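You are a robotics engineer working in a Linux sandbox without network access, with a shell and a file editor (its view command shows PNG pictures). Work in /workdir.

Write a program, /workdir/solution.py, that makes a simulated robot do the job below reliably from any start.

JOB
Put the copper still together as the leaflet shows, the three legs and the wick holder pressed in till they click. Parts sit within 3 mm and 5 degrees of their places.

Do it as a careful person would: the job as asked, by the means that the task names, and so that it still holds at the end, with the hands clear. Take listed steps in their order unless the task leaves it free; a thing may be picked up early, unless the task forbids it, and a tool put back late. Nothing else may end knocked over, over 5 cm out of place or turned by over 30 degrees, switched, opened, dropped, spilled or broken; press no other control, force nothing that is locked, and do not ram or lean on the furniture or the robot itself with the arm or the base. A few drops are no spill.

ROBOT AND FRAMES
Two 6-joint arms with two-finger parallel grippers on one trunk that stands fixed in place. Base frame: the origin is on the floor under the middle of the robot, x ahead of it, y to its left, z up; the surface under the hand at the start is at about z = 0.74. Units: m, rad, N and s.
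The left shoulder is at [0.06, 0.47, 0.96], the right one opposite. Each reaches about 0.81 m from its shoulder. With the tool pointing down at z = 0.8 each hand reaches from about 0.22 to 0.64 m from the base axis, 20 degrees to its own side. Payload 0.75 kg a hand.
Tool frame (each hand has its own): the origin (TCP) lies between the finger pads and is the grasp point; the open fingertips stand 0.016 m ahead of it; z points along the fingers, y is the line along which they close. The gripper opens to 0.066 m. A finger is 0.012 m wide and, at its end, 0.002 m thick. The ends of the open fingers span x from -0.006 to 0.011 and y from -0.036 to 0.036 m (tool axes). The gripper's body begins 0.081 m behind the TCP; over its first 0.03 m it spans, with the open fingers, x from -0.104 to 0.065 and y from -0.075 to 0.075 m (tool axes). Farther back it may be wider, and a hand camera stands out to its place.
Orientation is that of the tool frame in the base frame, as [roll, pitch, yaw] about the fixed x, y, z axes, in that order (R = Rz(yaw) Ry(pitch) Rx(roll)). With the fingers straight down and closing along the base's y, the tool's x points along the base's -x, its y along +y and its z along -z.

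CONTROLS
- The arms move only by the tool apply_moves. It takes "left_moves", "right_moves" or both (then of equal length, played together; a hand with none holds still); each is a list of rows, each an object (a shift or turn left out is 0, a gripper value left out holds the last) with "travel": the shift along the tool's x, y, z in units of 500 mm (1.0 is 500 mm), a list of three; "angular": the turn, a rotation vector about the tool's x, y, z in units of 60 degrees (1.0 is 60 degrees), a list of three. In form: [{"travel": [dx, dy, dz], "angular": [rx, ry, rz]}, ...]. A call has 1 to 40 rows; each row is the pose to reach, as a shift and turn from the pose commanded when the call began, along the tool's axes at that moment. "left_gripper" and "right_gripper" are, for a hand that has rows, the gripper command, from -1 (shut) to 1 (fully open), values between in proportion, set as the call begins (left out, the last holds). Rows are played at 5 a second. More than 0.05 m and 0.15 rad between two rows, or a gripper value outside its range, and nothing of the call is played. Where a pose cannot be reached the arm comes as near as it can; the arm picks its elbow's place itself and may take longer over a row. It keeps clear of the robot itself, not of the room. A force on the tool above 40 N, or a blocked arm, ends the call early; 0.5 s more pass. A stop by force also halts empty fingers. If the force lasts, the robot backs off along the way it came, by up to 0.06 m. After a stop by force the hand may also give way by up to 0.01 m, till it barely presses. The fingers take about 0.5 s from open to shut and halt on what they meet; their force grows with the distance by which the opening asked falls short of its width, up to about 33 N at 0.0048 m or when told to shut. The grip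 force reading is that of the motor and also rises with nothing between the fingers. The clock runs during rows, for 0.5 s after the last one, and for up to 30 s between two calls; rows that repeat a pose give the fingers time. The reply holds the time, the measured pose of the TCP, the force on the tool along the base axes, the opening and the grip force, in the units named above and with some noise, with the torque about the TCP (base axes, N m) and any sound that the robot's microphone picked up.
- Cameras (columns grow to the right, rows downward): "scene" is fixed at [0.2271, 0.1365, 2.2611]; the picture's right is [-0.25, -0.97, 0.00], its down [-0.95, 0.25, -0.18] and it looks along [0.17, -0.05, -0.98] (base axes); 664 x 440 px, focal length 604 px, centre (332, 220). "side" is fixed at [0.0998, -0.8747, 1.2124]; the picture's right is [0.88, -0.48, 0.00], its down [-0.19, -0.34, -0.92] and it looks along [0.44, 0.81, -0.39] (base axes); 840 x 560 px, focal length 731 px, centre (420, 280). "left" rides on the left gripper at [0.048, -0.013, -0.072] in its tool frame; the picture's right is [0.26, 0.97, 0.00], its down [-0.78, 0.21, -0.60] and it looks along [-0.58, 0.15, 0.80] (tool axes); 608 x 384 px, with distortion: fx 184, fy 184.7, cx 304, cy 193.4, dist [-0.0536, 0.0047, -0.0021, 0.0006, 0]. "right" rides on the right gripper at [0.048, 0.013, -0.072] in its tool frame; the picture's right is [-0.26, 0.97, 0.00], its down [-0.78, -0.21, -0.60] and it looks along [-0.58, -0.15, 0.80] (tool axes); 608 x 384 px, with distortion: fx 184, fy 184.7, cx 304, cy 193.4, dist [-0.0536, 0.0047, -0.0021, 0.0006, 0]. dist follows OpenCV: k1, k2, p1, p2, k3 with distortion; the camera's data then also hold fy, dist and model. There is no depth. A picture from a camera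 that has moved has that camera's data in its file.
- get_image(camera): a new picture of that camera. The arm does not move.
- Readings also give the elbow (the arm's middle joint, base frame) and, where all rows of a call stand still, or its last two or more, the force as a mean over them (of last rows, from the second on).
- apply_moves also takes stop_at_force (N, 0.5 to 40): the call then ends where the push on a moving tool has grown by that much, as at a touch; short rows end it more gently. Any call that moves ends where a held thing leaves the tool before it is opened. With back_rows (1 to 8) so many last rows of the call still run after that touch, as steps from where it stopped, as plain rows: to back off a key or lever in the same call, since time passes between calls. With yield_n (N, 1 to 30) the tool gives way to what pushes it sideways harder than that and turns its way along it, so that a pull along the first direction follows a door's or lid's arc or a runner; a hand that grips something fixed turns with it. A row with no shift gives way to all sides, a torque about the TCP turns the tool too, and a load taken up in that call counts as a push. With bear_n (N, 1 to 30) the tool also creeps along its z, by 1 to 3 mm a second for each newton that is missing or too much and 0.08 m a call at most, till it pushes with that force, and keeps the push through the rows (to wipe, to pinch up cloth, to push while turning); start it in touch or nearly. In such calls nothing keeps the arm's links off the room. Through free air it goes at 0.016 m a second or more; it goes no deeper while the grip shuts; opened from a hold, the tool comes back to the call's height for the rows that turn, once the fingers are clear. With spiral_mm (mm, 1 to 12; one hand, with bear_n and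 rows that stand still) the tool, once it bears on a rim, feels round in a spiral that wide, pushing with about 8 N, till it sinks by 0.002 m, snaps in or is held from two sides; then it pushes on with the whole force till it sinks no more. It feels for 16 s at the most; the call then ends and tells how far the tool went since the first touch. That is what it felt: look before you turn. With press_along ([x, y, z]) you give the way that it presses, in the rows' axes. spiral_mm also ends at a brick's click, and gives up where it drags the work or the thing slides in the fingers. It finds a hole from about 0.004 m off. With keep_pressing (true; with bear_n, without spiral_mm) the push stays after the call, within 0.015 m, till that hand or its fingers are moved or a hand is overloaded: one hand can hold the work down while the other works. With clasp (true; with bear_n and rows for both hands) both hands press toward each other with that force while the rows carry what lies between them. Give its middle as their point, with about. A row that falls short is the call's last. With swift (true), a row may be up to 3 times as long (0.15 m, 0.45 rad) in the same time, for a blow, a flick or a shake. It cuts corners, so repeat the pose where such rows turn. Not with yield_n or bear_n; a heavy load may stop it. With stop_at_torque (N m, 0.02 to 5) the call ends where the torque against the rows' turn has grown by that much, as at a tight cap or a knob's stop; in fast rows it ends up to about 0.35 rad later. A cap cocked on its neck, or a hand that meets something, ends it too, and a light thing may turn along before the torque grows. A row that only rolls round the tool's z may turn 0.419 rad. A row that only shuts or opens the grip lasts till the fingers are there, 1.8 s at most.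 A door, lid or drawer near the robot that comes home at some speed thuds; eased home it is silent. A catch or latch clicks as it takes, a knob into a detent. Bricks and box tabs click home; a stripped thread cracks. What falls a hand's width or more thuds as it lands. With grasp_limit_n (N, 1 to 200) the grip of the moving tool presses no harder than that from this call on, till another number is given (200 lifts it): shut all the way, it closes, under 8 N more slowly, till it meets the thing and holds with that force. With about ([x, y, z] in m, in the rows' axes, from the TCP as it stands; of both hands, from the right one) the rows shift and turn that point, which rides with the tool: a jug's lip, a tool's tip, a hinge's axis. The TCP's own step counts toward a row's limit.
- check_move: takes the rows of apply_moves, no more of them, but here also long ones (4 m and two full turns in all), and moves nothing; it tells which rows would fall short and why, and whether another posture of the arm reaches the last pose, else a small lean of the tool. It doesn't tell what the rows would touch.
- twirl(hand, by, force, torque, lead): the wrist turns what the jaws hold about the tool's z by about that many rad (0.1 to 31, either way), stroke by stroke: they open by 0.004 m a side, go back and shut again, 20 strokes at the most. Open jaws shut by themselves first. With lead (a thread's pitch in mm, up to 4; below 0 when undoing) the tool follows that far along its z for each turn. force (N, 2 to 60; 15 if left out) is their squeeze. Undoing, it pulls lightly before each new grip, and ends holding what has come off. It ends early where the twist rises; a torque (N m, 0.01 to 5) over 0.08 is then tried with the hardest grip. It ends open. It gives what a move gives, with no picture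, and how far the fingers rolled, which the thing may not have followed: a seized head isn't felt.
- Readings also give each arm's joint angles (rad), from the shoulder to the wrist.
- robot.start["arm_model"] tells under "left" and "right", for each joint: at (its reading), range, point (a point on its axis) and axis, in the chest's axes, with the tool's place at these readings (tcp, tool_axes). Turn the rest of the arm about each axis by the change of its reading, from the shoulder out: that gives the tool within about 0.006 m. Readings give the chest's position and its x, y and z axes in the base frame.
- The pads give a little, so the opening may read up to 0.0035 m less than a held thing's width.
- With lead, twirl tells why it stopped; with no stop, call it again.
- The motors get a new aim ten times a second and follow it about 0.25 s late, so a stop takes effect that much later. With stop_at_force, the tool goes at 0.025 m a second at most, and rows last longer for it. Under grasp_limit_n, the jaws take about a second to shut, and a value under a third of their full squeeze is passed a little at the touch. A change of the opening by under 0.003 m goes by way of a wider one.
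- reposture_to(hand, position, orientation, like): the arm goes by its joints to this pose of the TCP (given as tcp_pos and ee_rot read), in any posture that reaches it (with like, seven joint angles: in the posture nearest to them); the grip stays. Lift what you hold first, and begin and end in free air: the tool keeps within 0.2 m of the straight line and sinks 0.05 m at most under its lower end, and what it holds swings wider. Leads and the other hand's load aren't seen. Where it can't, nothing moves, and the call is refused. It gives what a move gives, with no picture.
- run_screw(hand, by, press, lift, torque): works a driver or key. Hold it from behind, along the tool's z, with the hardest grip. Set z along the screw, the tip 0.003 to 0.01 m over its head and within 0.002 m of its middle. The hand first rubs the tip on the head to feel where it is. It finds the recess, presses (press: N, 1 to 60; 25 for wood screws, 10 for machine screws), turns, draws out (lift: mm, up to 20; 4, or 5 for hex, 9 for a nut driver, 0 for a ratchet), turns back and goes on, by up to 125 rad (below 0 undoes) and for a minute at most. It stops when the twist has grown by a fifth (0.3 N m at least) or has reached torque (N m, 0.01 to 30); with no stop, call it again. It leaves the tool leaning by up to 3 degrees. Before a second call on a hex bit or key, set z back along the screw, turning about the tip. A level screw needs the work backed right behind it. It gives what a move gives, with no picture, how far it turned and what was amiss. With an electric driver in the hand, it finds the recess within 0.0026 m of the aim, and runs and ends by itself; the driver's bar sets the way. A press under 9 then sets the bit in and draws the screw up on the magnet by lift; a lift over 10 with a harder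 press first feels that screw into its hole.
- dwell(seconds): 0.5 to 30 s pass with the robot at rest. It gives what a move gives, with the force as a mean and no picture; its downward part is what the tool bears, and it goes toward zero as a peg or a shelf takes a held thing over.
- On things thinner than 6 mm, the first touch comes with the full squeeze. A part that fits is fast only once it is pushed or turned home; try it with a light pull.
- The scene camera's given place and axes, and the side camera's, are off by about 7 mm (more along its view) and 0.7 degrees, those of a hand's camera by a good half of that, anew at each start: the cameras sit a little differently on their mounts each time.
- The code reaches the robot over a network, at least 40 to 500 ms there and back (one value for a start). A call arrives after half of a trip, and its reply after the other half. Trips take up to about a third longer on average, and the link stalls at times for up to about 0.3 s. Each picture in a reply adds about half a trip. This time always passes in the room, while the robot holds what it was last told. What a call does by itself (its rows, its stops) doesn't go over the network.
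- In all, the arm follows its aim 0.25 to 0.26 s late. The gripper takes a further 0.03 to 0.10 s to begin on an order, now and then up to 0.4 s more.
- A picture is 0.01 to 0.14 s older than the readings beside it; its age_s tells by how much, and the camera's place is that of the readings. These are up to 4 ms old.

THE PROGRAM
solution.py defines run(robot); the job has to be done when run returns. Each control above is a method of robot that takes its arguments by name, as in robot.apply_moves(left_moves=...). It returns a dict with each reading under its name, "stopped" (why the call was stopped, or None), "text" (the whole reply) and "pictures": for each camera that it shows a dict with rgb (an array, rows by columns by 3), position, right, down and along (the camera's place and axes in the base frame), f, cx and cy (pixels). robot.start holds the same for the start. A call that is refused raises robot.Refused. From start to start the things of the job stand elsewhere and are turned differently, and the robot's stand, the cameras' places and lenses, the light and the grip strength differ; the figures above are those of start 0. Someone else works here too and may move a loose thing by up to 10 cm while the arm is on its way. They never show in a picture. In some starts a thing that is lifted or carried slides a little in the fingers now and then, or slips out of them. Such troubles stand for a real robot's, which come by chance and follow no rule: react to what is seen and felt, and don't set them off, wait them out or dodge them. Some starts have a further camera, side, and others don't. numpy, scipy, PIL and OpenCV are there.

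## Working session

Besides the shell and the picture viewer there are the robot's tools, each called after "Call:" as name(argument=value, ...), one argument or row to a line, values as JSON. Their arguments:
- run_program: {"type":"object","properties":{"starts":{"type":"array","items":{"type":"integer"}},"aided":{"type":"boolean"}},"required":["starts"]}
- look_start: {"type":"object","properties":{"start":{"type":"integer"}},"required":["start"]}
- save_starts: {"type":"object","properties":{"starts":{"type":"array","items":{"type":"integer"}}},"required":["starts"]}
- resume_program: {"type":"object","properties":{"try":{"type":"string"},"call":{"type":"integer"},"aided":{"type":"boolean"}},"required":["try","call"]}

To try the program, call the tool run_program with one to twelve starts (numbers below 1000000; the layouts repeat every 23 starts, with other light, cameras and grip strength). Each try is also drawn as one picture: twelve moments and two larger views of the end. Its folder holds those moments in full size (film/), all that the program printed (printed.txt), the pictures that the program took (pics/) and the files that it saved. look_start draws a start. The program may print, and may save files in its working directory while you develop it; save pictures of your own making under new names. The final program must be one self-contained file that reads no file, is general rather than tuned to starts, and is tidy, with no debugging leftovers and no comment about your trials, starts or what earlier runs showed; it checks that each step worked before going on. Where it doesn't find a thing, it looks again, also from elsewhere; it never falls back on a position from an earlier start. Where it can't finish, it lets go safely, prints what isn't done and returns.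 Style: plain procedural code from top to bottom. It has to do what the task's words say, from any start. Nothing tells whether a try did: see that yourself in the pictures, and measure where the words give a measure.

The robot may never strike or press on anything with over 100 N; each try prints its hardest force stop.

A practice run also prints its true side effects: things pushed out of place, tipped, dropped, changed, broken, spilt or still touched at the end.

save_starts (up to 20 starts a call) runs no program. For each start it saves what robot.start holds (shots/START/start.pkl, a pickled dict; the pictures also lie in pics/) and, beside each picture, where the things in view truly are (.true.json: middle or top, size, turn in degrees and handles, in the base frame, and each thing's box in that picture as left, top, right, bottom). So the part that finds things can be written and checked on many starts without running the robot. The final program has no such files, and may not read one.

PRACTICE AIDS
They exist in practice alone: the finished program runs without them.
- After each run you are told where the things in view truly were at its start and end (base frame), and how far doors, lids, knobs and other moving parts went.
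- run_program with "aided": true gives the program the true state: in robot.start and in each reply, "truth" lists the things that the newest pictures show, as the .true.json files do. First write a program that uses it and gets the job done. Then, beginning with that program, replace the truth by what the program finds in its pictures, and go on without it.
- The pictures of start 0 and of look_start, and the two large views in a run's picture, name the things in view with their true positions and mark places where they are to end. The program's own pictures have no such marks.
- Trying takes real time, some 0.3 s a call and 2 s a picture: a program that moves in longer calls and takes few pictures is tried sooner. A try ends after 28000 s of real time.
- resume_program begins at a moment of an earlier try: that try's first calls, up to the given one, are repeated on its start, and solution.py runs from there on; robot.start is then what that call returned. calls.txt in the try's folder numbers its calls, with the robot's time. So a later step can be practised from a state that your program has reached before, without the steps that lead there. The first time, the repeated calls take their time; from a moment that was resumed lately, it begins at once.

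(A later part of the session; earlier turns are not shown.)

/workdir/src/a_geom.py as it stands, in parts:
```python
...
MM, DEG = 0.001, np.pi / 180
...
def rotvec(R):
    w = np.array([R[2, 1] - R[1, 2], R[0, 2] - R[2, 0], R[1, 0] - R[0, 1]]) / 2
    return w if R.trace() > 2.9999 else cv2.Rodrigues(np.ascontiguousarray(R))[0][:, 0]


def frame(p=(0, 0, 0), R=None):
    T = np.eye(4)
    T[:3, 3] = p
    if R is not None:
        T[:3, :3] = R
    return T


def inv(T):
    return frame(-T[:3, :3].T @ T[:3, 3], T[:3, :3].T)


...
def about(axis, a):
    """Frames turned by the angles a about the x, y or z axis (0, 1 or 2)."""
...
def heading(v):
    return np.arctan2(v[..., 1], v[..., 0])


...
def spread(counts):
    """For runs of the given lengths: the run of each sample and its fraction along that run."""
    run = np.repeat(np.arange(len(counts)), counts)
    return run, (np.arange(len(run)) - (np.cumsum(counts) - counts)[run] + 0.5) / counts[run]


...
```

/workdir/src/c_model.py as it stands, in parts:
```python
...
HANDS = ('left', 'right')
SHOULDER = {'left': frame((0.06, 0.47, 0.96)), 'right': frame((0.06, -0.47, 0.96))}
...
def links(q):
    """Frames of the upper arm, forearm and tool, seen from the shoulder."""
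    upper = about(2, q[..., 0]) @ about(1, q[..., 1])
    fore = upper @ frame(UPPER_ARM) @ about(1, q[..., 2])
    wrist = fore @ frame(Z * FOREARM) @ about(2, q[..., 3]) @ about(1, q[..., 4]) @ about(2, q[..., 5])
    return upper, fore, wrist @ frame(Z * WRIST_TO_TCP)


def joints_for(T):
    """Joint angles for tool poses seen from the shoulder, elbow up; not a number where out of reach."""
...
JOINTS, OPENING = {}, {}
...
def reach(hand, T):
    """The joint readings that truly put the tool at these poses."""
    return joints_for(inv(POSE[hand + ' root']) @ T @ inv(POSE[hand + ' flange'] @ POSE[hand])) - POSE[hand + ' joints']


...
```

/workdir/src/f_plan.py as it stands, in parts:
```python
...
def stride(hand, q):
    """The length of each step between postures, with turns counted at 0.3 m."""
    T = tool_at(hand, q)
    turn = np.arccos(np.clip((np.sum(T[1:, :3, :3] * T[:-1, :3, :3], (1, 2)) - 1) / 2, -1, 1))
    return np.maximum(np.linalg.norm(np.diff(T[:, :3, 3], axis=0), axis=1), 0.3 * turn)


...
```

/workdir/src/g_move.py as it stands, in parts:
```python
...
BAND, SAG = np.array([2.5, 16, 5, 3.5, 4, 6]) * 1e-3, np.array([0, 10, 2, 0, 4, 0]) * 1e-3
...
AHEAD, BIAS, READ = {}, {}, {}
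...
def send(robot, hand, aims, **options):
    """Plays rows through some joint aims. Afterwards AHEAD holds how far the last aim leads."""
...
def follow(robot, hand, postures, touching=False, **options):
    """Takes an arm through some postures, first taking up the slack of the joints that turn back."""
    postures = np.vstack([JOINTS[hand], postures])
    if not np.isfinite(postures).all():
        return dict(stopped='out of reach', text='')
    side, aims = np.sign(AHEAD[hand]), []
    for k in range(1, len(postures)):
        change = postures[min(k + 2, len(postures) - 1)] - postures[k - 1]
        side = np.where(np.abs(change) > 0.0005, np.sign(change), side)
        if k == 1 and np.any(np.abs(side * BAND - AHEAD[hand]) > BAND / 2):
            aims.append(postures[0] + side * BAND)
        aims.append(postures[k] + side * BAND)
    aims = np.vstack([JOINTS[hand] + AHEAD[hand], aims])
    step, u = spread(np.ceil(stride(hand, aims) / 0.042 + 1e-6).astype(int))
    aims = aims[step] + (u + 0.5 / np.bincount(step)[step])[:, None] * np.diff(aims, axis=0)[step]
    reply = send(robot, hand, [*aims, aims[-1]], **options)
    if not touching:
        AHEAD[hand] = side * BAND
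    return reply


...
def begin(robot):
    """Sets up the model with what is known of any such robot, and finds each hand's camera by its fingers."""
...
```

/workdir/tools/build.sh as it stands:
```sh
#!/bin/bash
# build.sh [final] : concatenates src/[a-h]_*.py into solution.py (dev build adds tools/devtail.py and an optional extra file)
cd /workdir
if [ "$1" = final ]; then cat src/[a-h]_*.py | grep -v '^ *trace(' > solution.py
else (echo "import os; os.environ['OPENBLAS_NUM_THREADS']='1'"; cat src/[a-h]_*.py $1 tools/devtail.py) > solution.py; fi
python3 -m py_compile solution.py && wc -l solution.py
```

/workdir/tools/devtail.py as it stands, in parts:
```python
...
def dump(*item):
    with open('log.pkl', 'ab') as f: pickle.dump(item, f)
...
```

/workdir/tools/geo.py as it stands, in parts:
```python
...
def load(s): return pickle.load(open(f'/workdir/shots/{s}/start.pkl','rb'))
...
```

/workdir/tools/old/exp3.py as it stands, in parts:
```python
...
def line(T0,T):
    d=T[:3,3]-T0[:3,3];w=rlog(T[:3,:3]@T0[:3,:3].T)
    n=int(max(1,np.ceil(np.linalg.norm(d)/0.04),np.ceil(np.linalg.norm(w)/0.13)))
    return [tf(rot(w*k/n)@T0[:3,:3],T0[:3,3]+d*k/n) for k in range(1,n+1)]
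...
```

```bash
cd /workdir; cat tools/j1.py tools/j3.py | cut -c1-220; ls runs/007_start27 runs/008_start27 | head -30; cat runs/008_start27/solution.py 2>/dev/null | head -50
```

```text
import sys; sys.path[:0]=['tools','src']
from geo import *; from kin0 import *
np.set_printoptions(precision=1)
for run,s in (('006_start24',24),('006_start2',2)):
  init_arms(load(s));L=pickle.load(open(f'runs/{run}/log.pkl','rb'))
  for h in ('left','right'):
    prev=None;D=[];E=[];Q=[];FK=[]
    for l in L:
        if l['kind']!='move' or l['h']!=h: continue
        qm=joints(l['r'],h);qc,e=ik(h,l['cmd'],qm)
        F=fk(h,qm);T=pose(l['r'],h);FK.append(np.r_[T[:3,3]-F[:3,3],rlog(T[:3,:3]@F[:3,:3].T)])
        if prev is not None and e<1e-5 and abs(qm[4])>0.3: D.append(qc-prev);E.append(qm-qc);Q.append(qm)
        prev=qc
    D=np.array(D);E=np.array(E)*1e3;FK=np.array(FK)*1e3
    print(run,h,len(D),'fk err',FK.mean(0),FK.std(0))
    for j in range(6):
        p=D[:,j]>0.06;m=D[:,j]<-0.06
        print('  j',j,'pos',p.sum(),E[p,j].mean().round(1),E[p,j].std().round(1),'neg',m.sum(),E[m,j].mean().round(1),E[m,j].std().round(1))
import sys;sys.path[:0]=['/workdir/tools','/workdir/src']
from geo import *
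from kin0 import *
np.set_printoptions(precision=0,suppress=True,linewidth=190)
for run in ('009_start6','009_start8','009_start34','008_start27'):
  L=pickle.load(open(f'/workdir/runs/{run}/log.pkl','rb'));s=load(int(run.split('start')[1]));init_arms(s)
  for h in ('left','right')[:1+(run!='008_start27')]:
    q0=joints(s,h);n=0
    for l in L:
        if l['kind']=='move' and l['h']==h and l['tag']!='grip' and n<3:
            r=l['r'];q=ik(h,pose(r,h),joints(r,h))[0];qc,e=ik(h,l['cmd'],q);n+=1
            print(run[9:],h[0],'dq',(q-q0)*1e3,'lag',(qc-q)*1e3);q0=q
np.set_printoptions(precision=4)
for s in (0,7):
  init_arms(load(s))
  for h in ('left','right'):
    T,J,pt=fk(h,np.zeros(6),True);print(h,pt.tolist() if 0 else pt.round(4).tolist(),J[3:].T.round(3).tolist(),T[:3].round(4).tolist())
print(ARM[h]['rng'].T);print({k:v for k,v in load(0)['pictures']['left'].items() if k!='rgb'})
runs/007_start27:
calls.txt
film
film.png
pics
printed.txt
solution.py

runs/008_start27:
calls.txt
film
film.png
log.pkl
pics
printed.txt
solution.py
import numpy as np, pickle, time, os
from scipy.spatial.transform import Rotation as Rot
J6=[0,1,3,4,5,6]
ARM={}
def rot(w): return Rot.from_rotvec(w).as_matrix()
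def rlog(R): return Rot.from_matrix(R).as_rotvec()
def tf(R,p):
    T=np.eye(4);T[:3,:3]=R;T[:3,3]=p;return T
def init_arms(start):
    for h in ('left','right'):
        m=start['arm_model'][h]; c=np.array([0,0,0.96])
        ax=np.array(m['axis'])[J6]; ax/=np.linalg.norm(ax,axis=1)[:,None]
        ARM[h]=dict(at=np.array(m['at'])[J6],rng=np.array(m['range'])[J6],pt=np.array(m['point'])[J6]+c,ax=ax,
            T=tf(Rot.from_matrix(np.array(m['tool_axes']).T).as_matrix(),np.array(m['tcp'])+c))
def fk(h,q,jac=False):
    A=ARM[h];T=np.eye(4);ax=[];pt=[]
    for j in range(6):
        ax.append(T[:3,:3]@A['ax'][j]);pt.append(T[:3,:3]@A['pt'][j]+T[:3,3])
        R=rot(A['ax'][j]*(q[j]-A['at'][j]));T=T@tf(R,A['pt'][j]-R@A['pt'][j])
    T=T@A['T']
    if not jac: return T
    ax=np.array(ax);pt=np.array(pt)
    return T,np.vstack([np.cross(ax,T[:3,3]-pt).T,ax.T]),pt
def ik(h,T,q,n=60):
    q=np.array(q,float)
    for i in range(n):
        F,J,_=fk(h,q,True);e=np.r_[T[:3,3]-F[:3,3],rlog(T[:3,:3]@F[:3,:3].T)]
        if np.abs(e).max()<1e-6:break
        d=np.linalg.solve(J.T@J+1e-5*np.eye(6),J.T@e);q+=d*min(1,0.3/np.abs(d).max())
        q=np.clip(q,ARM[h]['rng'][:,0],ARM[h]['rng'][:,1]);q[2]=max(q[2],0.2)
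    return q,np.abs(e).max()
def pose(r,h): return tf(Rot.from_euler('xyz',r[h+'_ee_rot']).as_matrix(),r[h+'_tcp_pos'])
def joints(r,h): return np.array(r[h+'_joint angles'])[J6]
def orient(h,p,tilt,dyaw=0,roll=0):
    s=np.array([0.06,0.47 if h=='left' else -0.47]);az=np.arctan2(p[1]-s[1],p[0]-s[0])+np.radians(dyaw)
    return tf(rot([0,0,az])@rot([0,-np.radians(tilt),0])@np.diag([-1.,1,-1])@rot([0,0,np.radians(roll)]),p)
LOG=[];CMD={};S={}
def play(robot,h,Ts,tag='',**kw):
    I=np.linalg.inv(CMD[h]);rows=[]
    for T in Ts:
        D=I@T;rows.append(dict(travel=list(D[:3,3]/0.5),angular=list(rlog(D[:3,:3])/np.radians(60))))
    r=robot.apply_moves(**{h+'_moves':rows},**kw);CMD[h]=Ts[-1];S['r']=r
    LOG.append(dict(kind='move',h=h,cmd=Ts[-1],r=r,tag=tag))
    if r['stopped']:print('STOP',r['stopped'])
    return r
def line(T0,T):
    d=T[:3,3]-T0[:3,3];w=rlog(T[:3,:3]@T0[:3,:3].T)
    n=int(max(1,np.ceil(np.linalg.norm(d)/0.04),np.ceil(np.linalg.norm(w)/0.13)))
    return [tf(rot(w*k/n)@T0[:3,:3],T0[:3,3]+d*k/n) for k in range(1,n+1)]
def go(robot,h,T,tag='',**kw): return play(robot,h,line(CMD[h],T)+[T],tag,**kw)
```

```bash
cd /workdir; cat > tools/x_id.py <<'E'


def run(robot):
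    begin(robot)
    rng = np.random.default_rng(1)
    out = []
    def rd(r):
        return {h: joints_for(inv(SHOULDER[h]) @ frame(r[h + '_tcp_pos']) @ about(2, r[h + '_ee_rot'][2]) @ about(1, r[h + '_ee_rot'][1]) @ about(0, r[h + '_ee_rot'][0])) for h in HANDS}
    for h, p in (('left', (0.53, 0.14, 1.0)), ('right', (0.5, -0.25, 1.0))):
        T = frame(p) @ about(2, heading(np.array(p) - SHOULDER[h][:3, 3])) @ about(1, np.pi - 0.3)
        follow(robot, h, [reach(h, T)])
    cmd = {h: JOINTS[h] + AHEAD[h] - SAG for h in HANDS}
    home = dict(cmd)
    for trial in range(90):
        rows, dq = {}, {}
        n = rng.integers(1, 5)
        for h in HANDS:
            d = rng.choice([0, 1, 2, 4, 8, 16], 6) * rng.choice([-1, 1], 6) * [0.6, 3, 1.5, 1.5, 1.5, 2] * 1e-3
            d = np.where((cmd[h] + d - home[h]) * np.sign(d) > 0.06, -d, d)
            dq[h] = d
            D = inv(links(cmd[h])[2]) @ links(cmd[h] + d * np.arange(1, n + 1)[:, None] / n)[2]
            rows[h + '_moves'] = [dict(travel=(T[:3, 3] / 0.5).tolist(), angular=(rotvec(T[:3, :3]) / (60 * DEG)).tolist()) for T in D]
            cmd[h] = cmd[h] + d
        r = robot.apply_moves(**rows)
        rec = [(r['clock'], rd(r), {h: r[h + '_wrist_force'] for h in HANDS})]
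        for s in (0.5, 0.5 if trial % 3 else 6):
            r = robot.dwell(seconds=s)
            rec.append((r['clock'], rd(r), {h: r[h + '_wrist_force'] for h in HANDS}))
        out.append((n, dq, dict(cmd), rec))
    pickle.dump(out, open('id.pkl', 'wb'))
E
tools/build.sh tools/x_id.py
```

```text
1532 solution.py
```

Call:
run_program(
  starts=[3,21],
  aided=true,
)

```text
start 3: the program ran to its end; ended at 11 s after 3 calls; force stops 0; side effects: none; picture: runs/012_start3/film.png
truly, at the start (base frame, m): still base middle [0.482, 0.042, 0.827], turned -89.0 degrees; spirit burner middle [0.698, 0.476, 0.759], turned -173.0 degrees; pot ring middle [0.375, 0.412, 0.759], turned -90.0 degrees; copper pot middle [0.335, 0.045, 0.775], turned 122.0 degrees; herb grid middle [0.356, 0.169, 0.753], turned -63.0 degrees; herb column middle [0.499, 0.222, 0.77], turned 93.0 degrees; onion head middle [0.454, -0.446, 0.766], turned -154.0 degrees; catch bottle middle [0.481, -0.142, 0.778], turned 113.0 degrees; porcelain funnel middle [0.415, -0.266, 0.766], turned 126.0 degrees; cooler bracket middle [0.275, -0.147, 0.759], turned -179.0 degrees; cooling pot middle [0.672, -0.252, 0.779], turned 8.0 degrees; cooling coil middle [0.338, -0.255, 0.792], turned -129.0 degrees; swan neck pipe middle [0.595, -0.255, 0.787], turned -90.0 degrees; thermometer middle [0.295, 0.315, 0.751], turned -29.0 degrees; wick holder middle [0.665, 0.407, 0.754], turned 146.0 degrees; stand leg middle [0.59, 0.445, 0.793], turned -90.0 degrees
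truly, at the end (base frame, m): still base middle [0.482, 0.042, 0.827], turned -89.0 degrees; spirit burner middle [0.698, 0.476, 0.759], turned -173.0 degrees; pot ring middle [0.375, 0.412, 0.759], turned -90.0 degrees; copper pot middle [0.335, 0.045, 0.775], turned 122.0 degrees; herb grid middle [0.356, 0.169, 0.753], turned -63.0 degrees; herb column middle [0.499, 0.222, 0.77], turned 93.0 degrees; onion head middle [0.454, -0.446, 0.766], turned -154.0 degrees; catch bottle middle [0.481, -0.142, 0.778], turned 113.0 degrees; porcelain funnel middle [0.415, -0.266, 0.766], turned 126.0 degrees; cooler bracket middle [0.275, -0.147, 0.759], turned -179.0 degrees; cooling pot middle [0.672, -0.252, 0.779], turned 8.0 degrees; cooling coil middle [0.338, -0.255, 0.792], turned -129.0 degrees; swan neck pipe middle [0.595, -0.255, 0.787], turned -90.0 degrees; thermometer middle [0.295, 0.315, 0.751], turned -29.0 degrees; wick holder middle [0.665, 0.407, 0.754], turned 146.0 degrees; stand leg middle [0.59, 0.445, 0.793], turned -90.0 degrees
26, in follow
    q0, a0 = JOINTS[hand], AHEAD[hand]; r = _follow(robot, hand, postures, *a, **k)
                                            ~~~~~~~^^^^^^^^^^^^^^^^^^^^^^^^^^^^^^^^
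  File "solution.py", line 1232, in follow
    reply = send(robot, hand, [*aims, aims[-1]], **options)
  File "solution.py", line 1209, in send
    reply = note(robot.apply_moves(**{hand + '_moves': rows}, **options))
                 ~~~~~~~~~~~~~~~~~^^^^^^^^^^^^^^^^^^^^^^^^^^^^^^^^^^^^^^
  File "solution.py", line 1511, in f
    g = getattr(s.r, k)(**a); DEV['n'] += 1; DEV['clock'] = g.get('clock', DEV['clock']); DEV['truth'] = g.get('truth') or DEV['truth']
           ~~~~~~~~~~~~^^
Refused: row 12 steps farther than a row can; nothing moved

calls 2 pics 0 cpu 3 wall 5 mem 118

start 21: the program ran to its end; ended at 11 s after 3 calls; force stops 0; side effects: none; picture: runs/012_start21/film.png
truly, at the start (base frame, m): still base middle [0.399, 0.002, 0.827], turned -7.0 degrees; spirit burner middle [0.439, 0.259, 0.767], turned -138.0 degrees; pot ring middle [0.317, 0.312, 0.759], turned -91.0 degrees; copper pot middle [0.326, 0.186, 0.783], turned 82.0 degrees; herb grid middle [0.444, 0.163, 0.761], turned -52.0 degrees; herb column middle [0.701, 0.387, 0.763], turned -65.0 degrees; onion head middle [0.471, -0.296, 0.774], turned -68.0 degrees; catch bottle middle [0.281, -0.117, 0.77], turned -98.0 degrees; porcelain funnel middle [0.543, -0.132, 0.758], turned 147.0 degrees; cooler bracket middle [0.384, -0.491, 0.755], turned 116.0 degrees; cooling pot middle [0.354, -0.142, 0.779], turned 180.0 degrees; cooling coil middle [0.316, -0.311, 0.792], turned 99.0 degrees; swan neck pipe middle [0.541, -0.3, 0.787], turned -89.0 degrees; thermometer middle [0.594, 0.242, 0.751], turned 127.0 degrees; wick holder middle [0.346, 0.458, 0.754], turned 24.0 degrees; stand leg middle [0.532, 0.341, 0.793], turned -91.0 degrees
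truly, at the end (base frame, m): still base middle [0.399, 0.002, 0.827], turned -7.0 degrees; spirit burner middle [0.439, 0.259, 0.767], turned -138.0 degrees; pot ring middle [0.317, 0.312, 0.759], turned -91.0 degrees; copper pot middle [0.326, 0.186, 0.783], turned 82.0 degrees; herb grid middle [0.444, 0.163, 0.761], turned -52.0 degrees; herb column middle [0.701, 0.387, 0.763], turned -65.0 degrees; onion head middle [0.471, -0.296, 0.774], turned -68.0 degrees; catch bottle middle [0.281, -0.117, 0.77], turned -98.0 degrees; porcelain funnel middle [0.543, -0.132, 0.758], turned 147.0 degrees; cooler bracket middle [0.384, -0.491, 0.755], turned 116.0 degrees; cooling pot middle [0.354, -0.142, 0.779], turned 180.0 degrees; cooling coil middle [0.316, -0.311, 0.792], turned 99.0 degrees; swan neck pipe middle [0.541, -0.3, 0.787], turned -89.0 degrees; thermometer middle [0.594, 0.242, 0.751], turned 127.0 degrees; wick holder middle [0.346, 0.458, 0.754], turned 24.0 degrees; stand leg middle [0.532, 0.341, 0.793], turned -91.0 degrees
26, in follow
    q0, a0 = JOINTS[hand], AHEAD[hand]; r = _follow(robot, hand, postures, *a, **k)
                                            ~~~~~~~^^^^^^^^^^^^^^^^^^^^^^^^^^^^^^^^
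  File "solution.py", line 1232, in follow
    reply = send(robot, hand, [*aims, aims[-1]], **options)
  File "solution.py", line 1209, in send
    reply = note(robot.apply_moves(**{hand + '_moves': rows}, **options))
                 ~~~~~~~~~~~~~~~~~^^^^^^^^^^^^^^^^^^^^^^^^^^^^^^^^^^^^^^
  File "solution.py", line 1511, in f
    g = getattr(s.r, k)(**a); DEV['n'] += 1; DEV['clock'] = g.get('clock', DEV['clock']); DEV['truth'] = g.get('truth') or DEV['truth']
           ~~~~~~~~~~~~^^
Refused: row 12 steps farther than a row can; nothing moved

calls 2 pics 0 cpu 3 wall 5 mem 118
```

```bash
cd /workdir; python3 - <<'E'
s=open('src/g_move.py').read()
s=s.replace("""    step, u = spread(np.ceil(stride(hand, aims) / 0.042 + 1e-6).astype(int))
    aims = aims[step] + (u + 0.5 / np.bincount(step)[step])[:, None] * np.diff(aims, axis=0)[step]
    reply = send(robot, hand, [*aims, aims[-1]], **options)
""","""    while stride(hand, aims).max() > 0.042:
        step, u = spread(np.ceil(stride(hand, aims) / 0.04 + 1e-6).astype(int))
        aims = np.vstack([aims[0], aims[step] + (u + 0.5 / np.bincount(step)[step])[:, None] * np.diff(aims, axis=0)[step]])
    reply = send(robot, hand, [*aims[1:], aims[-1]], **options)
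""")
open('src/g_move.py','w').write(s)
E
tools/build.sh tools/x_id.py
```

```text
1533 solution.py
```

Call:
run_program(
  starts=[3,21],
  aided=true,
)

```text
start 3: the program ran to its end; ended at 504 s after 274 calls; force stops 0; side effects: none; picture: runs/013_start3/film.png
truly, at the start (base frame, m): still base middle [0.482, 0.042, 0.827], turned -89.0 degrees; spirit burner middle [0.698, 0.476, 0.759], turned -173.0 degrees; pot ring middle [0.375, 0.412, 0.759], turned -90.0 degrees; copper pot middle [0.335, 0.045, 0.775], turned 122.0 degrees; herb grid middle [0.356, 0.169, 0.753], turned -63.0 degrees; herb column middle [0.499, 0.222, 0.77], turned 93.0 degrees; onion head middle [0.454, -0.446, 0.766], turned -154.0 degrees; catch bottle middle [0.481, -0.142, 0.778], turned 113.0 degrees; porcelain funnel middle [0.415, -0.266, 0.766], turned 126.0 degrees; cooler bracket middle [0.275, -0.147, 0.759], turned -179.0 degrees; cooling pot middle [0.672, -0.252, 0.779], turned 8.0 degrees; cooling coil middle [0.338, -0.255, 0.792], turned -129.0 degrees; swan neck pipe middle [0.595, -0.255, 0.787], turned -90.0 degrees; thermometer middle [0.295, 0.315, 0.751], turned -29.0 degrees; wick holder middle [0.665, 0.407, 0.754], turned 146.0 degrees; stand leg middle [0.59, 0.445, 0.793], turned -90.0 degrees
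truly, at the end (base frame, m): still base middle [0.482, 0.042, 0.827], turned -89.0 degrees; spirit burner middle [0.698, 0.476, 0.759], turned -173.0 degrees; pot ring middle [0.375, 0.412, 0.759], turned -90.0 degrees; copper pot middle [0.335, 0.045, 0.775], turned 122.0 degrees; herb grid middle [0.356, 0.169, 0.753], turned -63.0 degrees; herb column middle [0.499, 0.222, 0.77], turned 93.0 degrees; onion head middle [0.454, -0.446, 0.766], turned -154.0 degrees; catch bottle middle [0.481, -0.142, 0.778], turned 113.0 degrees; porcelain funnel middle [0.415, -0.266, 0.766], turned 126.0 degrees; cooler bracket middle [0.275, -0.147, 0.759], turned -179.0 degrees; cooling pot middle [0.672, -0.252, 0.779], turned 8.0 degrees; cooling coil middle [0.338, -0.255, 0.792], turned -129.0 degrees; swan neck pipe middle [0.595, -0.255, 0.787], turned -90.0 degrees; thermometer middle [0.295, 0.315, 0.751], turned -29.0 degrees; wick holder middle [0.665, 0.407, 0.754], turned 146.0 degrees; stand leg middle [0.59, 0.445, 0.793], turned -90.0 degrees
calls 274 pics 0 cpu 4 wall 234 mem 118

start 21: the program ran to its end; ended at 498 s after 274 calls; force stops 0; side effects: none; picture: runs/013_start21/film.png
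truly, at the start (base frame, m): still base middle [0.399, 0.002, 0.827], turned -7.0 degrees; spirit burner middle [0.439, 0.259, 0.767], turned -138.0 degrees; pot ring middle [0.317, 0.312, 0.759], turned -91.0 degrees; copper pot middle [0.326, 0.186, 0.783], turned 82.0 degrees; herb grid middle [0.444, 0.163, 0.761], turned -52.0 degrees; herb column middle [0.701, 0.387, 0.763], turned -65.0 degrees; onion head middle [0.471, -0.296, 0.774], turned -68.0 degrees; catch bottle middle [0.281, -0.117, 0.77], turned -98.0 degrees; porcelain funnel middle [0.543, -0.132, 0.758], turned 147.0 degrees; cooler bracket middle [0.384, -0.491, 0.755], turned 116.0 degrees; cooling pot middle [0.354, -0.142, 0.779], turned 180.0 degrees; cooling coil middle [0.316, -0.311, 0.792], turned 99.0 degrees; swan neck pipe middle [0.541, -0.3, 0.787], turned -89.0 degrees; thermometer middle [0.594, 0.242, 0.751], turned 127.0 degrees; wick holder middle [0.346, 0.458, 0.754], turned 24.0 degrees; stand leg middle [0.532, 0.341, 0.793], turned -91.0 degrees
truly, at the end (base frame, m): still base middle [0.399, 0.002, 0.827], turned -7.0 degrees; spirit burner middle [0.439, 0.259, 0.767], turned -138.0 degrees; pot ring middle [0.317, 0.312, 0.759], turned -91.0 degrees; copper pot middle [0.326, 0.186, 0.783], turned 82.0 degrees; herb grid middle [0.444, 0.163, 0.761], turned -52.0 degrees; herb column middle [0.701, 0.387, 0.763], turned -65.0 degrees; onion head middle [0.471, -0.296, 0.774], turned -68.0 degrees; catch bottle middle [0.281, -0.117, 0.77], turned -98.0 degrees; porcelain funnel middle [0.543, -0.132, 0.758], turned 147.0 degrees; cooler bracket middle [0.384, -0.491, 0.755], turned 116.0 degrees; cooling pot middle [0.354, -0.142, 0.779], turned 180.0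 degrees; cooling coil middle [0.316, -0.311, 0.792], turned 99.0 degrees; swan neck pipe middle [0.541, -0.3, 0.787], turned -89.0 degrees; thermometer middle [0.594, 0.242, 0.751], turned 127.0 degrees; wick holder middle [0.346, 0.458, 0.754], turned 24.0 degrees; stand leg middle [0.532, 0.341, 0.793], turned -91.0 degrees
calls 274 pics 0 cpu 4 wall 235 mem 118
```

```bash
cd /workdir; export OPENBLAS_NUM_THREADS=1; python3 -c "import matplotlib; print(matplotlib.__version__)"; cat > tools/id1.py <<'E'
import pickle,numpy as np,sys,cv2
np.set_printoptions(precision=1,suppress=True,linewidth=200)
rows=[]
for run in sys.argv[1:]:
    O=pickle.load(open(f'runs/{run}/id.pkl','rb'))
    for h in ('left','right'):
        cmd=np.array([o[2][h] for o in O]);Q=np.array([[r[1][h] for r in o[3]] for o in O]);d=np.array([o[1][h] for o in O])
        row=[]
        for j in range(6):
            im=np.full((230,300,3),255,np.uint8);lag=(cmd[:,None,j]-Q[:,:,j])*1e3;m=np.median(lag);sc=100/[6,40,15,15,15,20][j]
            for g in range(-40,41,5 if j else 1): cv2.line(im,(0,int(115-g*sc)),(300,int(115-g*sc)),(225,225,225) if g else (150,150,150))
            for i in range(len(O)):
                col=(0,0,255) if d[i,j]>0 else (255,0,0) if d[i,j]<0 else (0,150,0)
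                x=10+3*i
                cv2.line(im,(x,int(115-(lag[i,0]-m)*sc)),(x,int(115-(lag[i,2]-m)*sc)),col);cv2.circle(im,(x,int(115-(lag[i,0]-m)*sc)),2,col,-1)
            cv2.putText(im,f'{run[4:]} {h} j{j} {m:.0f}',(3,12),0,0.4,(0,0,0));row.append(im)
        rows.append(np.hstack(row))
        k=np.arange(len(O))%3==0
        print(run,h,'creep 0.5s',np.abs(Q[:,1]-Q[:,0]).mean(0)*1e3,'next .5',np.abs(Q[~k,2]-Q[~k,1]).mean(0)*1e3,'6s',np.abs(Q[k,2]-Q[k,1]).mean(0)*1e3)
cv2.imwrite('v/a.png',np.vstack(rows))
E
python3 tools/id1.py 013_start3 013_start21
```

```text
013_start3 left creep 0.5s [0.3 0.8 1.7 0.7 1.6 0.7] next .5 [0.2 0.9 1.4 0.2 1.3 0.4] 6s [0.5 2.3 3.2 0.6 1.6 1.1]
013_start3 right creep 0.5s [0.4 0.7 1.2 0.4 1.2 0.8] next .5 [0.3 0.5 1.  0.4 1.  0.5] 6s [0.8 2.  2.5 0.8 1.8 1.3]
013_start21 left creep 0.5s [0.3 1.1 1.8 0.6 1.4 0.7] next .5 [0.2 0.8 1.5 0.3 1.3 0.5] 6s [0.6 2.  2.9 0.7 2.1 0.9]
013_start21 right creep 0.5s [0.4 0.8 1.2 0.7 1.3 1.1] next .5 [0.2 0.5 1.  0.3 1.  0.5] 6s [0.7 2.1 1.9 0.5 1.2 1.1]Traceback (most recent call last):
  File "<string>", line 1, in <module>
    import matplotlib; print(matplotlib.__version__)
    ^^^^^^^^^^^^^^^^^
ModuleNotFoundError: No module named 'matplotlib'
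```

View /workdir/v/a.png

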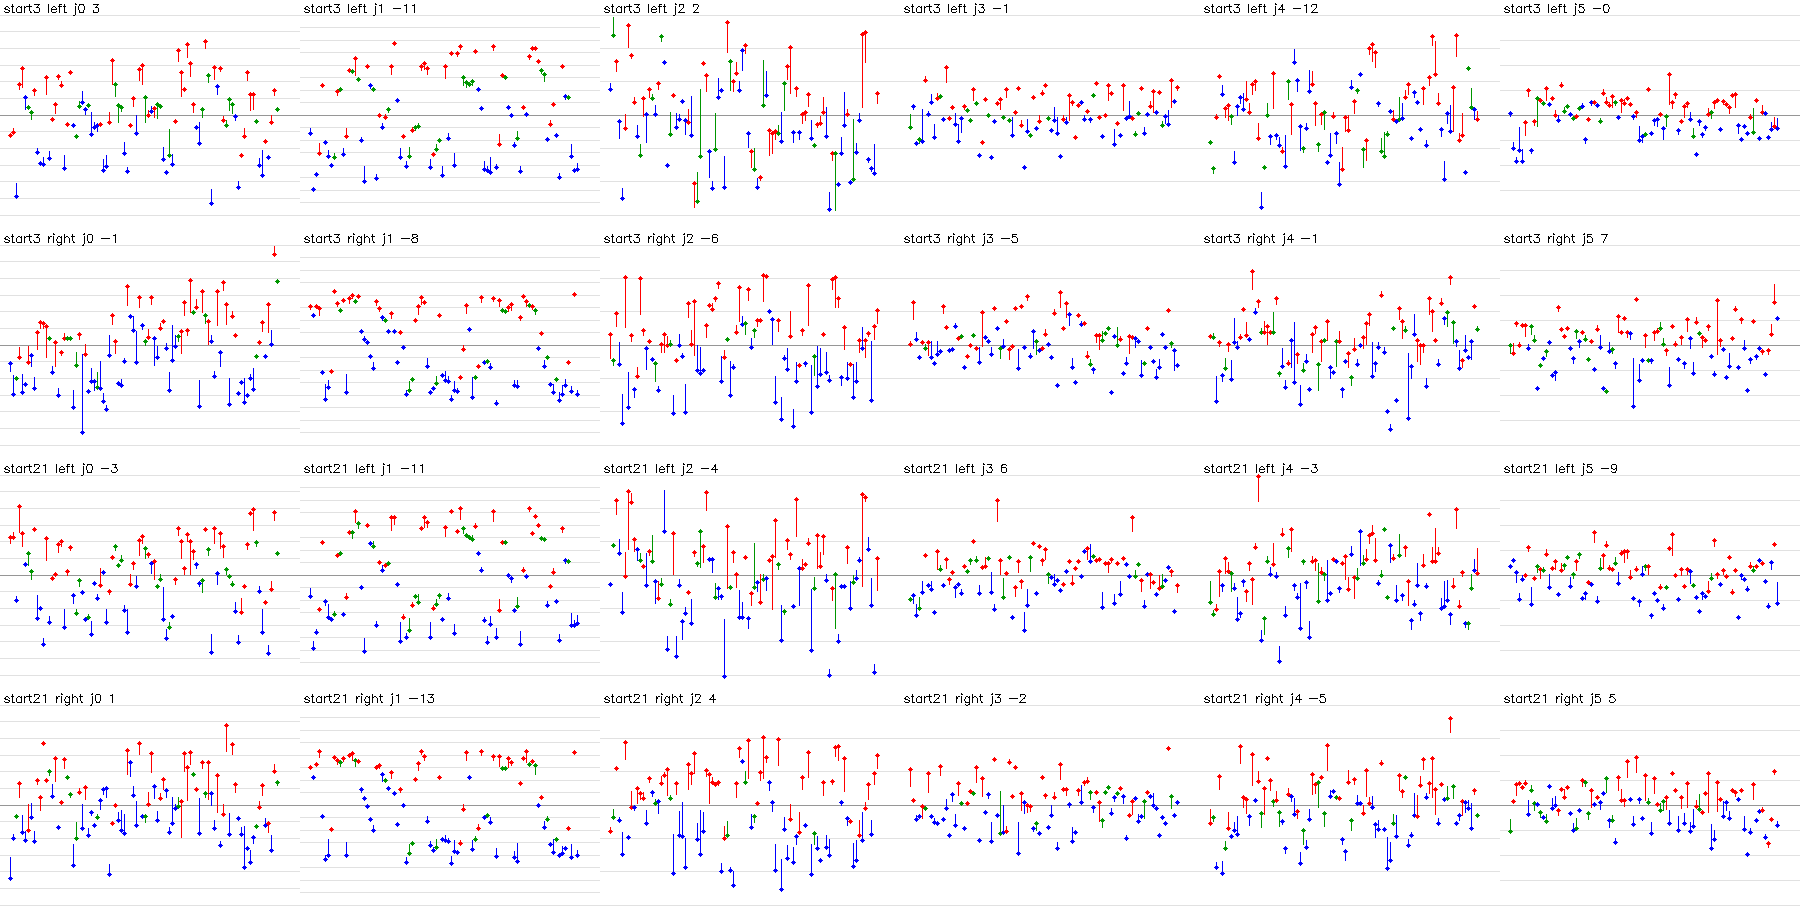

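```bash
cd /workdir; export OPENBLAS_NUM_THREADS=1; cat > tools/id2.py <<'E'
import pickle,numpy as np,sys,cv2
np.set_printoptions(precision=2,suppress=True,linewidth=200)
rows=[]
for run in sys.argv[1:]:
    O=pickle.load(open(f'runs/{run}/id.pkl','rb'))
    for h in ('left','right'):
        cmd=np.array([o[2][h] for o in O]);Q=np.array([[r[1][h] for r in o[3]] for o in O]);d=np.array([o[1][h] for o in O])*1e3
        lag=(cmd[:,None]-Q)*1e3;lag-=np.median(lag[:,2],0)
        e=lag[:-1,2]+d[1:];row=[]
        for j in range(6):
            im=np.full((200,300,3),255,np.uint8);sc=90/[6,30,15,15,15,15][j];sx=140/[12,70,30,30,30,35][j]
            for g in range(-40,41,5 if j else 1): cv2.line(im,(0,int(100-g*sc)),(300,int(100-g*sc)),(225,225,225) if g else (150,150,150))
            cv2.line(im,(int(150-40*sx),int(100+40*sc)),(int(150+40*sx),int(100-40*sc)),(150,150,150))
            for i in range(len(e)):
                x=int(150+e[i,j]*sx)
                cv2.circle(im,(x,int(100-lag[i+1,0,j]*sc)),2,(0,0,255),-1);cv2.circle(im,(x,int(100-lag[i+1,2,j]*sc)),2,(255,0,0) if (i+1)%3 else (0,160,0),-1)
            row.append(im)
        rows.append(np.hstack(row))
        for t in (0,1):
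          A=np.c_[e,np.ones(len(e))];c=np.linalg.lstsq(A,lag[1:,t],rcond=None)[0]
          print(run,h,t,'resid',(lag[1:,t]-A@c).std(0))
          if t==0 and h=='left':print(c[:6].T)
cv2.imwrite('v/a.png',np.vstack(rows))
E
python3 tools/id2.py 013_start3 013_start21
```

```text
013_start3 left 0 resid [1.11 5.33 4.66 1.98 3.89 2.48]
[[ 0.37  0.01 -0.01 -0.02  0.   -0.  ]
 [-0.12  0.64 -0.02  0.   -0.01 -0.05]
 [-0.02 -0.06  0.31  0.04 -0.02 -0.01]
 [ 0.06 -0.02 -0.    0.2  -0.    0.  ]
 [ 0.02  0.05  0.03  0.    0.22  0.06]
 [-0.12  0.02 -0.    0.03  0.01  0.16]]
013_start3 left 1 resid [1.04 5.23 4.79 2.13 3.8  2.54]
013_start3 right 0 resid [1.2  5.29 3.   2.21 2.99 2.99]
013_start3 right 1 resid [1.26 5.41 2.83 2.22 3.25 2.86]
013_start21 left 0 resid [1.03 5.13 3.22 2.36 3.5  2.58]
[[ 0.39 -0.   -0.01 -0.02  0.    0.01]
 [-0.08  0.65 -0.03 -0.01 -0.03 -0.05]
 [-0.11 -0.04  0.41  0.02  0.02 -0.01]
 [ 0.05 -0.01 -0.    0.19  0.02 -0.02]
 [ 0.09  0.04  0.04 -0.03  0.23  0.01]
 [-0.07  0.   -0.03 -0.01 -0.04  0.19]]
013_start21 left 1 resid [1.04 5.09 3.31 2.33 3.72 2.57]
013_start21 right 0 resid [1.31 5.01 3.01 2.3  2.97 2.91]
013_start21 right 1 resid [1.26 4.94 2.74 2.31 2.88 2.6 ]
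```

View /workdir/v/a.png

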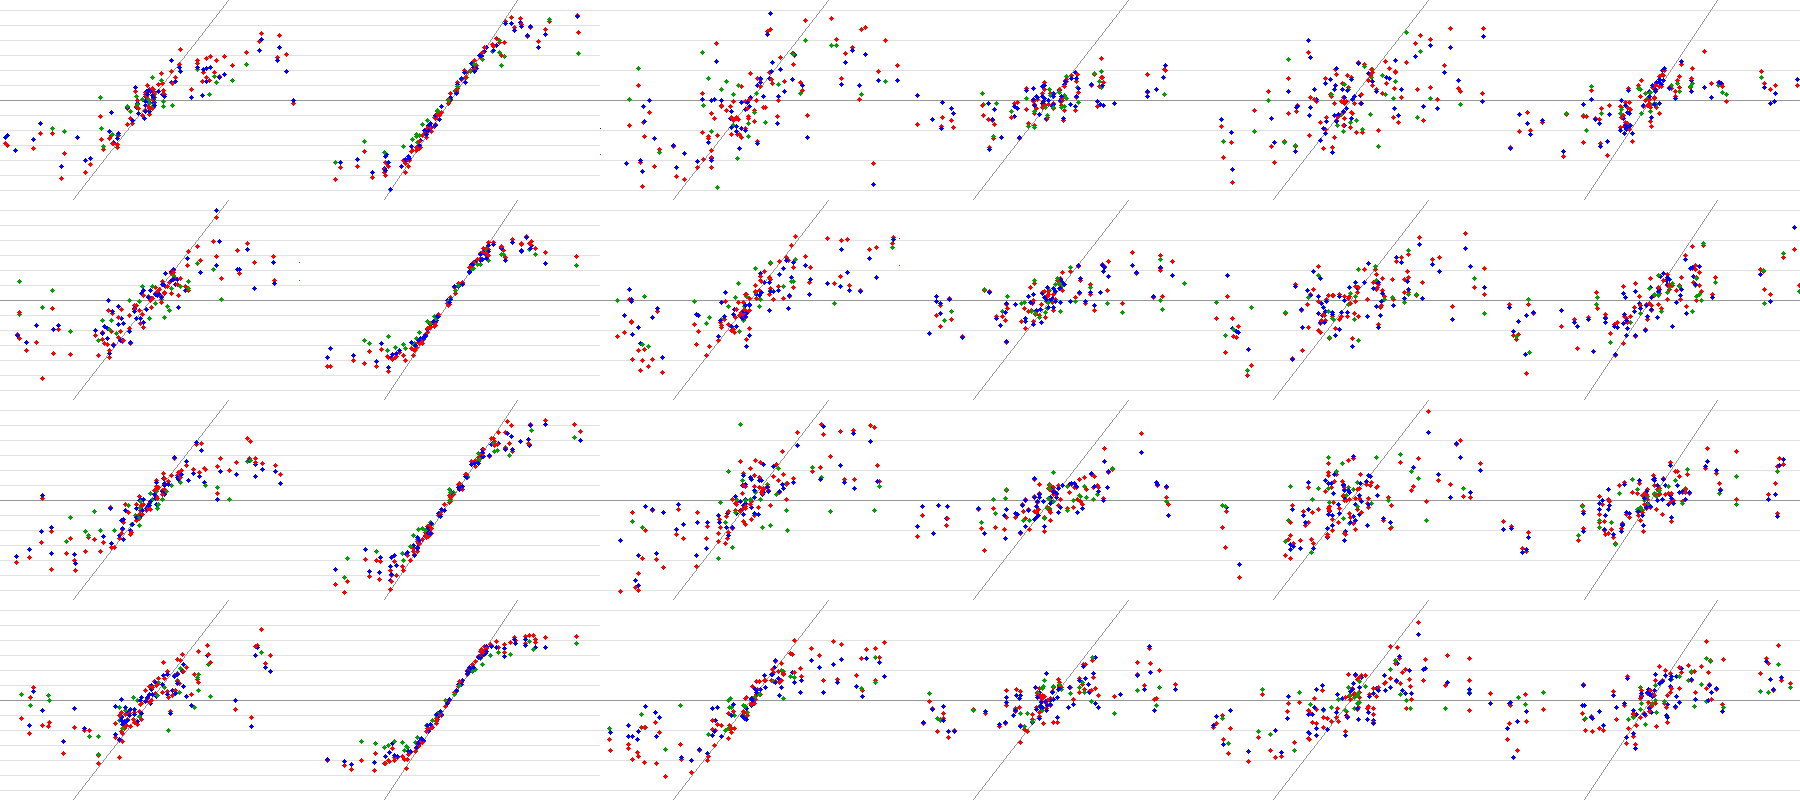

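```bash
cd /workdir; export OPENBLAS_NUM_THREADS=1; python3 - <<'E'
import pickle,numpy as np
np.set_printoptions(formatter={'float':lambda x:f'{x:5.1f}'},linewidth=220)
O=pickle.load(open('runs/013_start3/id.pkl','rb'));h='left'
cmd=np.array([o[2][h] for o in O]);Q=np.array([[r[1][h] for r in o[3]] for o in O]);d=np.array([o[1][h] for o in O])*1e3
lag=(cmd[:,None]-Q)*1e3;lag-=np.median(lag[:,2],0)
for i in range(14,44): print(O[i][0],'L' if i%3==0 else ' ',d[i],'|',lag[i,0],(Q[i,1]-Q[i,0])*1e3,(Q[i,2]-Q[i,1])*1e3, round(O[i][3][1][0]-O[i][3][0][0],1))
E
```

```text
3   [  2.4   0.0   0.0   1.5   3.0   8.0] | [ -0.2  17.4   2.3   0.9   4.7   3.2] [ -0.1   1.4  -1.8  -0.0   2.4  -0.2] [  0.2  -0.4   1.3  -0.1  -0.9   0.2] 1.1
2 L [  0.6  48.0  -1.5  -6.0   1.5  16.0] | [  0.7  22.6  -0.2  -1.6   5.0  -0.2] [ -0.1   2.4   3.4  -1.1  -2.7   0.2] [  0.7   4.6  -4.7  -0.7   4.0  -1.3] 1.2
1   [  2.4   0.0   3.0 -12.0  12.0  -8.0] | [  2.3  13.9   4.5  -4.1  -3.5  -1.2] [  0.1   0.9  -1.8  -2.6   0.8  -1.4] [  0.1  -1.5   2.7  -0.0  -3.1   0.3] 1.1
3   [  2.4 -24.0   0.0  -6.0 -24.0   8.0] | [  1.9 -10.6  11.5  -0.7 -13.8   5.9] [ -0.1  -1.1   1.7   2.1  -3.6  -0.3] [ -0.1  -0.3  -1.1   0.0   1.4  -0.2] 1.2
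3 L [ -4.8 -48.0  -1.5   3.0   0.0   0.0] | [ -3.2 -26.7   7.7   1.1  -7.8   0.6] [ -0.2  -3.0   0.6   0.1   0.4  -0.2] [ -0.6  -2.9  -0.6   0.2  -0.6  -0.6] 1.2
4   [  1.2  48.0 -24.0   0.0   0.0   0.0] | [ -0.5  19.1  -7.8   0.5   0.0   1.6] [  0.0  -0.8   1.5  -0.0  -2.7   0.2] [ -0.0   0.7  -1.6   0.0   0.9  -0.1] 1.2
1   [  2.4  -6.0   0.0   0.0  -3.0 -16.0] | [  2.6  11.5  -3.1  -1.0  -3.1   0.0] [  0.1   1.2  -3.1   0.0   1.9  -0.1] [ -0.1  -0.2  -0.1   0.0  -0.7  -0.0] 1.2
2 L [ -2.4   0.0   6.0  12.0  12.0   0.0] | [ -0.6  10.0   2.6   3.8   6.4  -0.8] [ -0.2  -0.4   1.0   2.0   4.4  -0.9] [  0.1   0.9  -0.8  -0.4   0.9   1.1] 1.2
3   [  0.0 -48.0 -24.0   0.0  -6.0  32.0] | [ -1.2 -25.7  -2.1   1.7  -3.0  -0.3] [ -0.4  -0.4  -1.3   0.1  -0.4  -0.4] [  0.3  -1.2  -0.8  -0.1   1.0   0.3] 1.1
4   [  0.0  24.0  -6.0 -12.0 -24.0   0.0] | [  0.6  -0.3  -0.9  -6.2  -4.5   1.2] [ -0.1  -0.4   0.2   0.0  -1.8  -0.0] [ -0.2   0.4  -0.9   0.1   0.6  -0.2] 1.1
4 L [ -0.6  -6.0  -6.0   3.0   6.0 -16.0] | [  0.8  -5.1   1.7  -4.3  -5.4   1.5] [  0.0   0.1  -0.4   0.0   0.4  -0.0] [ -0.7  -1.5   0.5   0.3  -1.0  -0.7] 1.2
3   [ -1.2   3.0  -6.0   3.0 -12.0 -32.0] | [  0.4  -1.2  -1.1   2.2  -7.7  -5.1] [  0.0  -0.8   1.0   0.1  -4.2   0.3] [  0.3  -0.6   1.0  -0.1  -0.4   0.4] 1.1
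2   [  0.0   0.0   6.0   0.0   0.0   4.0] | [  0.6   2.1  -1.3  -0.2   5.1  -1.1] [  0.0  -0.1   0.4  -0.0  -0.4   0.0] [  0.1   1.2  -2.3  -0.1   3.1  -0.1] 1.2
1 L [ -4.8  24.0  -3.0 -12.0  12.0  -2.0] | [ -1.1  19.2  -3.3  -6.4   1.7   2.4] [ -0.5   0.5   0.2   0.1   0.3  -0.6] [ -0.8   2.7  -5.9  -0.4   4.3   1.0] 1.1
4   [ -0.6  48.0  24.0  -1.5  -6.0  16.0] | [ -0.7  28.3 -10.6  -1.1   8.0   2.5] [ -0.5  -1.1   5.3   0.1  -4.2  -0.2] [  0.2   1.6  -1.9  -0.1   2.3   0.0] 1.1
4   [ -0.6 -24.0   0.0  24.0  -1.5  -8.0] | [ -0.6   5.7 -13.2   1.7   5.3   1.8] [  0.2  -1.0   0.5   0.0  -1.5   0.3] [  0.2   1.7  -4.9  -0.0   3.3   0.0] 1.2
1 L [  1.2 -48.0   0.0   1.5 -24.0   0.0] | [ -0.5 -17.2  -6.5   2.3  -1.7  -1.3] [ -0.4  -0.4  -6.9   2.4   2.3  -1.1] [  0.3  -3.1  -3.1  -0.9   1.2   0.5] 1.1
3   [ -9.6   3.0   6.0   0.0   0.0   4.0] | [ -3.3  -8.9   7.5  -0.5  -4.9   4.3] [ -0.3  -0.1  -0.2   0.1   0.3  -0.3] [ -0.4  -0.5   0.1   0.1   0.3  -0.4] 1.1
1   [ -9.6 -24.0  24.0  12.0  -6.0  32.0] | [ -3.1 -20.8   5.7   3.8  -1.9   2.4] [ -0.6  -1.5   2.2   1.2  -0.8  -0.9] [ -0.1  -0.4   0.3   0.0   0.1  -0.1] 1.2
3 L [  1.2   0.0  -6.0   0.0 -12.0   2.0] | [ -0.4 -16.9  -5.7  -1.0   3.6   1.9] [ -0.3  -0.0  -0.6   0.1   0.6  -0.3] [ -0.3  -3.8   4.6   0.1  -3.8  -0.2] 1.2
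2   [  2.4   6.0  -1.5 -12.0   3.0   8.0] | [  3.4  -6.2 -11.2  -3.2   4.6   3.6] [  1.2  -0.1  -1.4  -2.6  -0.5   1.9] [  0.2  -0.9   0.4  -0.1  -1.5   0.3] 1.2
1   [  0.0   0.0   0.0   3.0   3.0   0.0] | [  1.9  -5.2  -5.5   0.3   1.9   2.4] [  0.1  -0.4  -0.8  -0.1   0.2   0.1] [  0.6   1.6  -4.7  -0.2   3.1   0.5] 1.2
1 L [  0.0   0.0 -24.0   3.0   0.0  -2.0] | [  0.6  -5.0   2.4   3.9  -4.3  -0.7] [  0.1   0.6  -2.4  -0.0   1.8   0.0] [  0.9  -1.8  -0.4  -0.0  -0.8  -0.0] 1.2
2   [  0.0  48.0  -3.0   1.5  24.0  16.0] | [  0.5  19.4   3.4  -1.7   0.1   2.8] [  0.2  -0.5   4.0  -0.8  -2.4   2.4] [  0.1   2.4  -4.3   0.1   3.9  -0.0] 1.2
3   [ -9.6   6.0 -24.0 -12.0   0.0   2.0] | [ -2.2  20.3 -11.2  -8.0   0.5   2.2] [ -0.3   1.5  -3.2   0.1   1.7  -0.4] [ -0.3   0.7  -1.5   0.1   0.8  -0.4] 1.2
1 L [ -2.4   3.0  24.0  -6.0 -12.0   4.0] | [ -3.3  18.6  13.7  -2.6  -7.0   3.2] [  0.4   1.2   0.5  -2.2   0.4   0.9] [ -0.6   1.3   4.0   0.3  -0.3  -0.6] 1.2
4   [  1.2 -48.0   0.0   0.0  -1.5   2.0] | [ -0.6 -21.1   7.8  -3.2  -6.0   2.1] [  0.1  -2.6   4.4  -0.1  -3.8   0.3] [ -0.1  -0.3  -0.1   0.0   0.4  -0.1] 1.2
3   [  1.2   3.0  24.0  12.0   1.5  -8.0] | [  1.0 -16.1   4.8   2.5  -0.2  -0.4] [  0.3  -0.6   1.4  -0.1  -0.8   0.4] [  0.2  -0.3   0.1  -0.1   0.1   0.2] 1.2
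1 L [ -1.2   0.0   6.0  -6.0  -3.0   2.0] | [ -1.0 -13.8   6.0  -2.2  -2.7   0.3] [ -0.1  -0.3  -0.1   0.0   0.4  -0.1] [ -0.9  -1.5  -1.6  -0.4   1.1   1.0] 1.2
4   [  4.8   0.0  -3.0  12.0 -12.0 -32.0] | [  2.8 -10.6   3.4  -1.1 -10.4  -5.2] [  0.1  -1.0   0.9   0.3  -1.9  -0.9] [  0.6   0.6  -2.2  -1.2  -1.4  -1.9] 1.2
```

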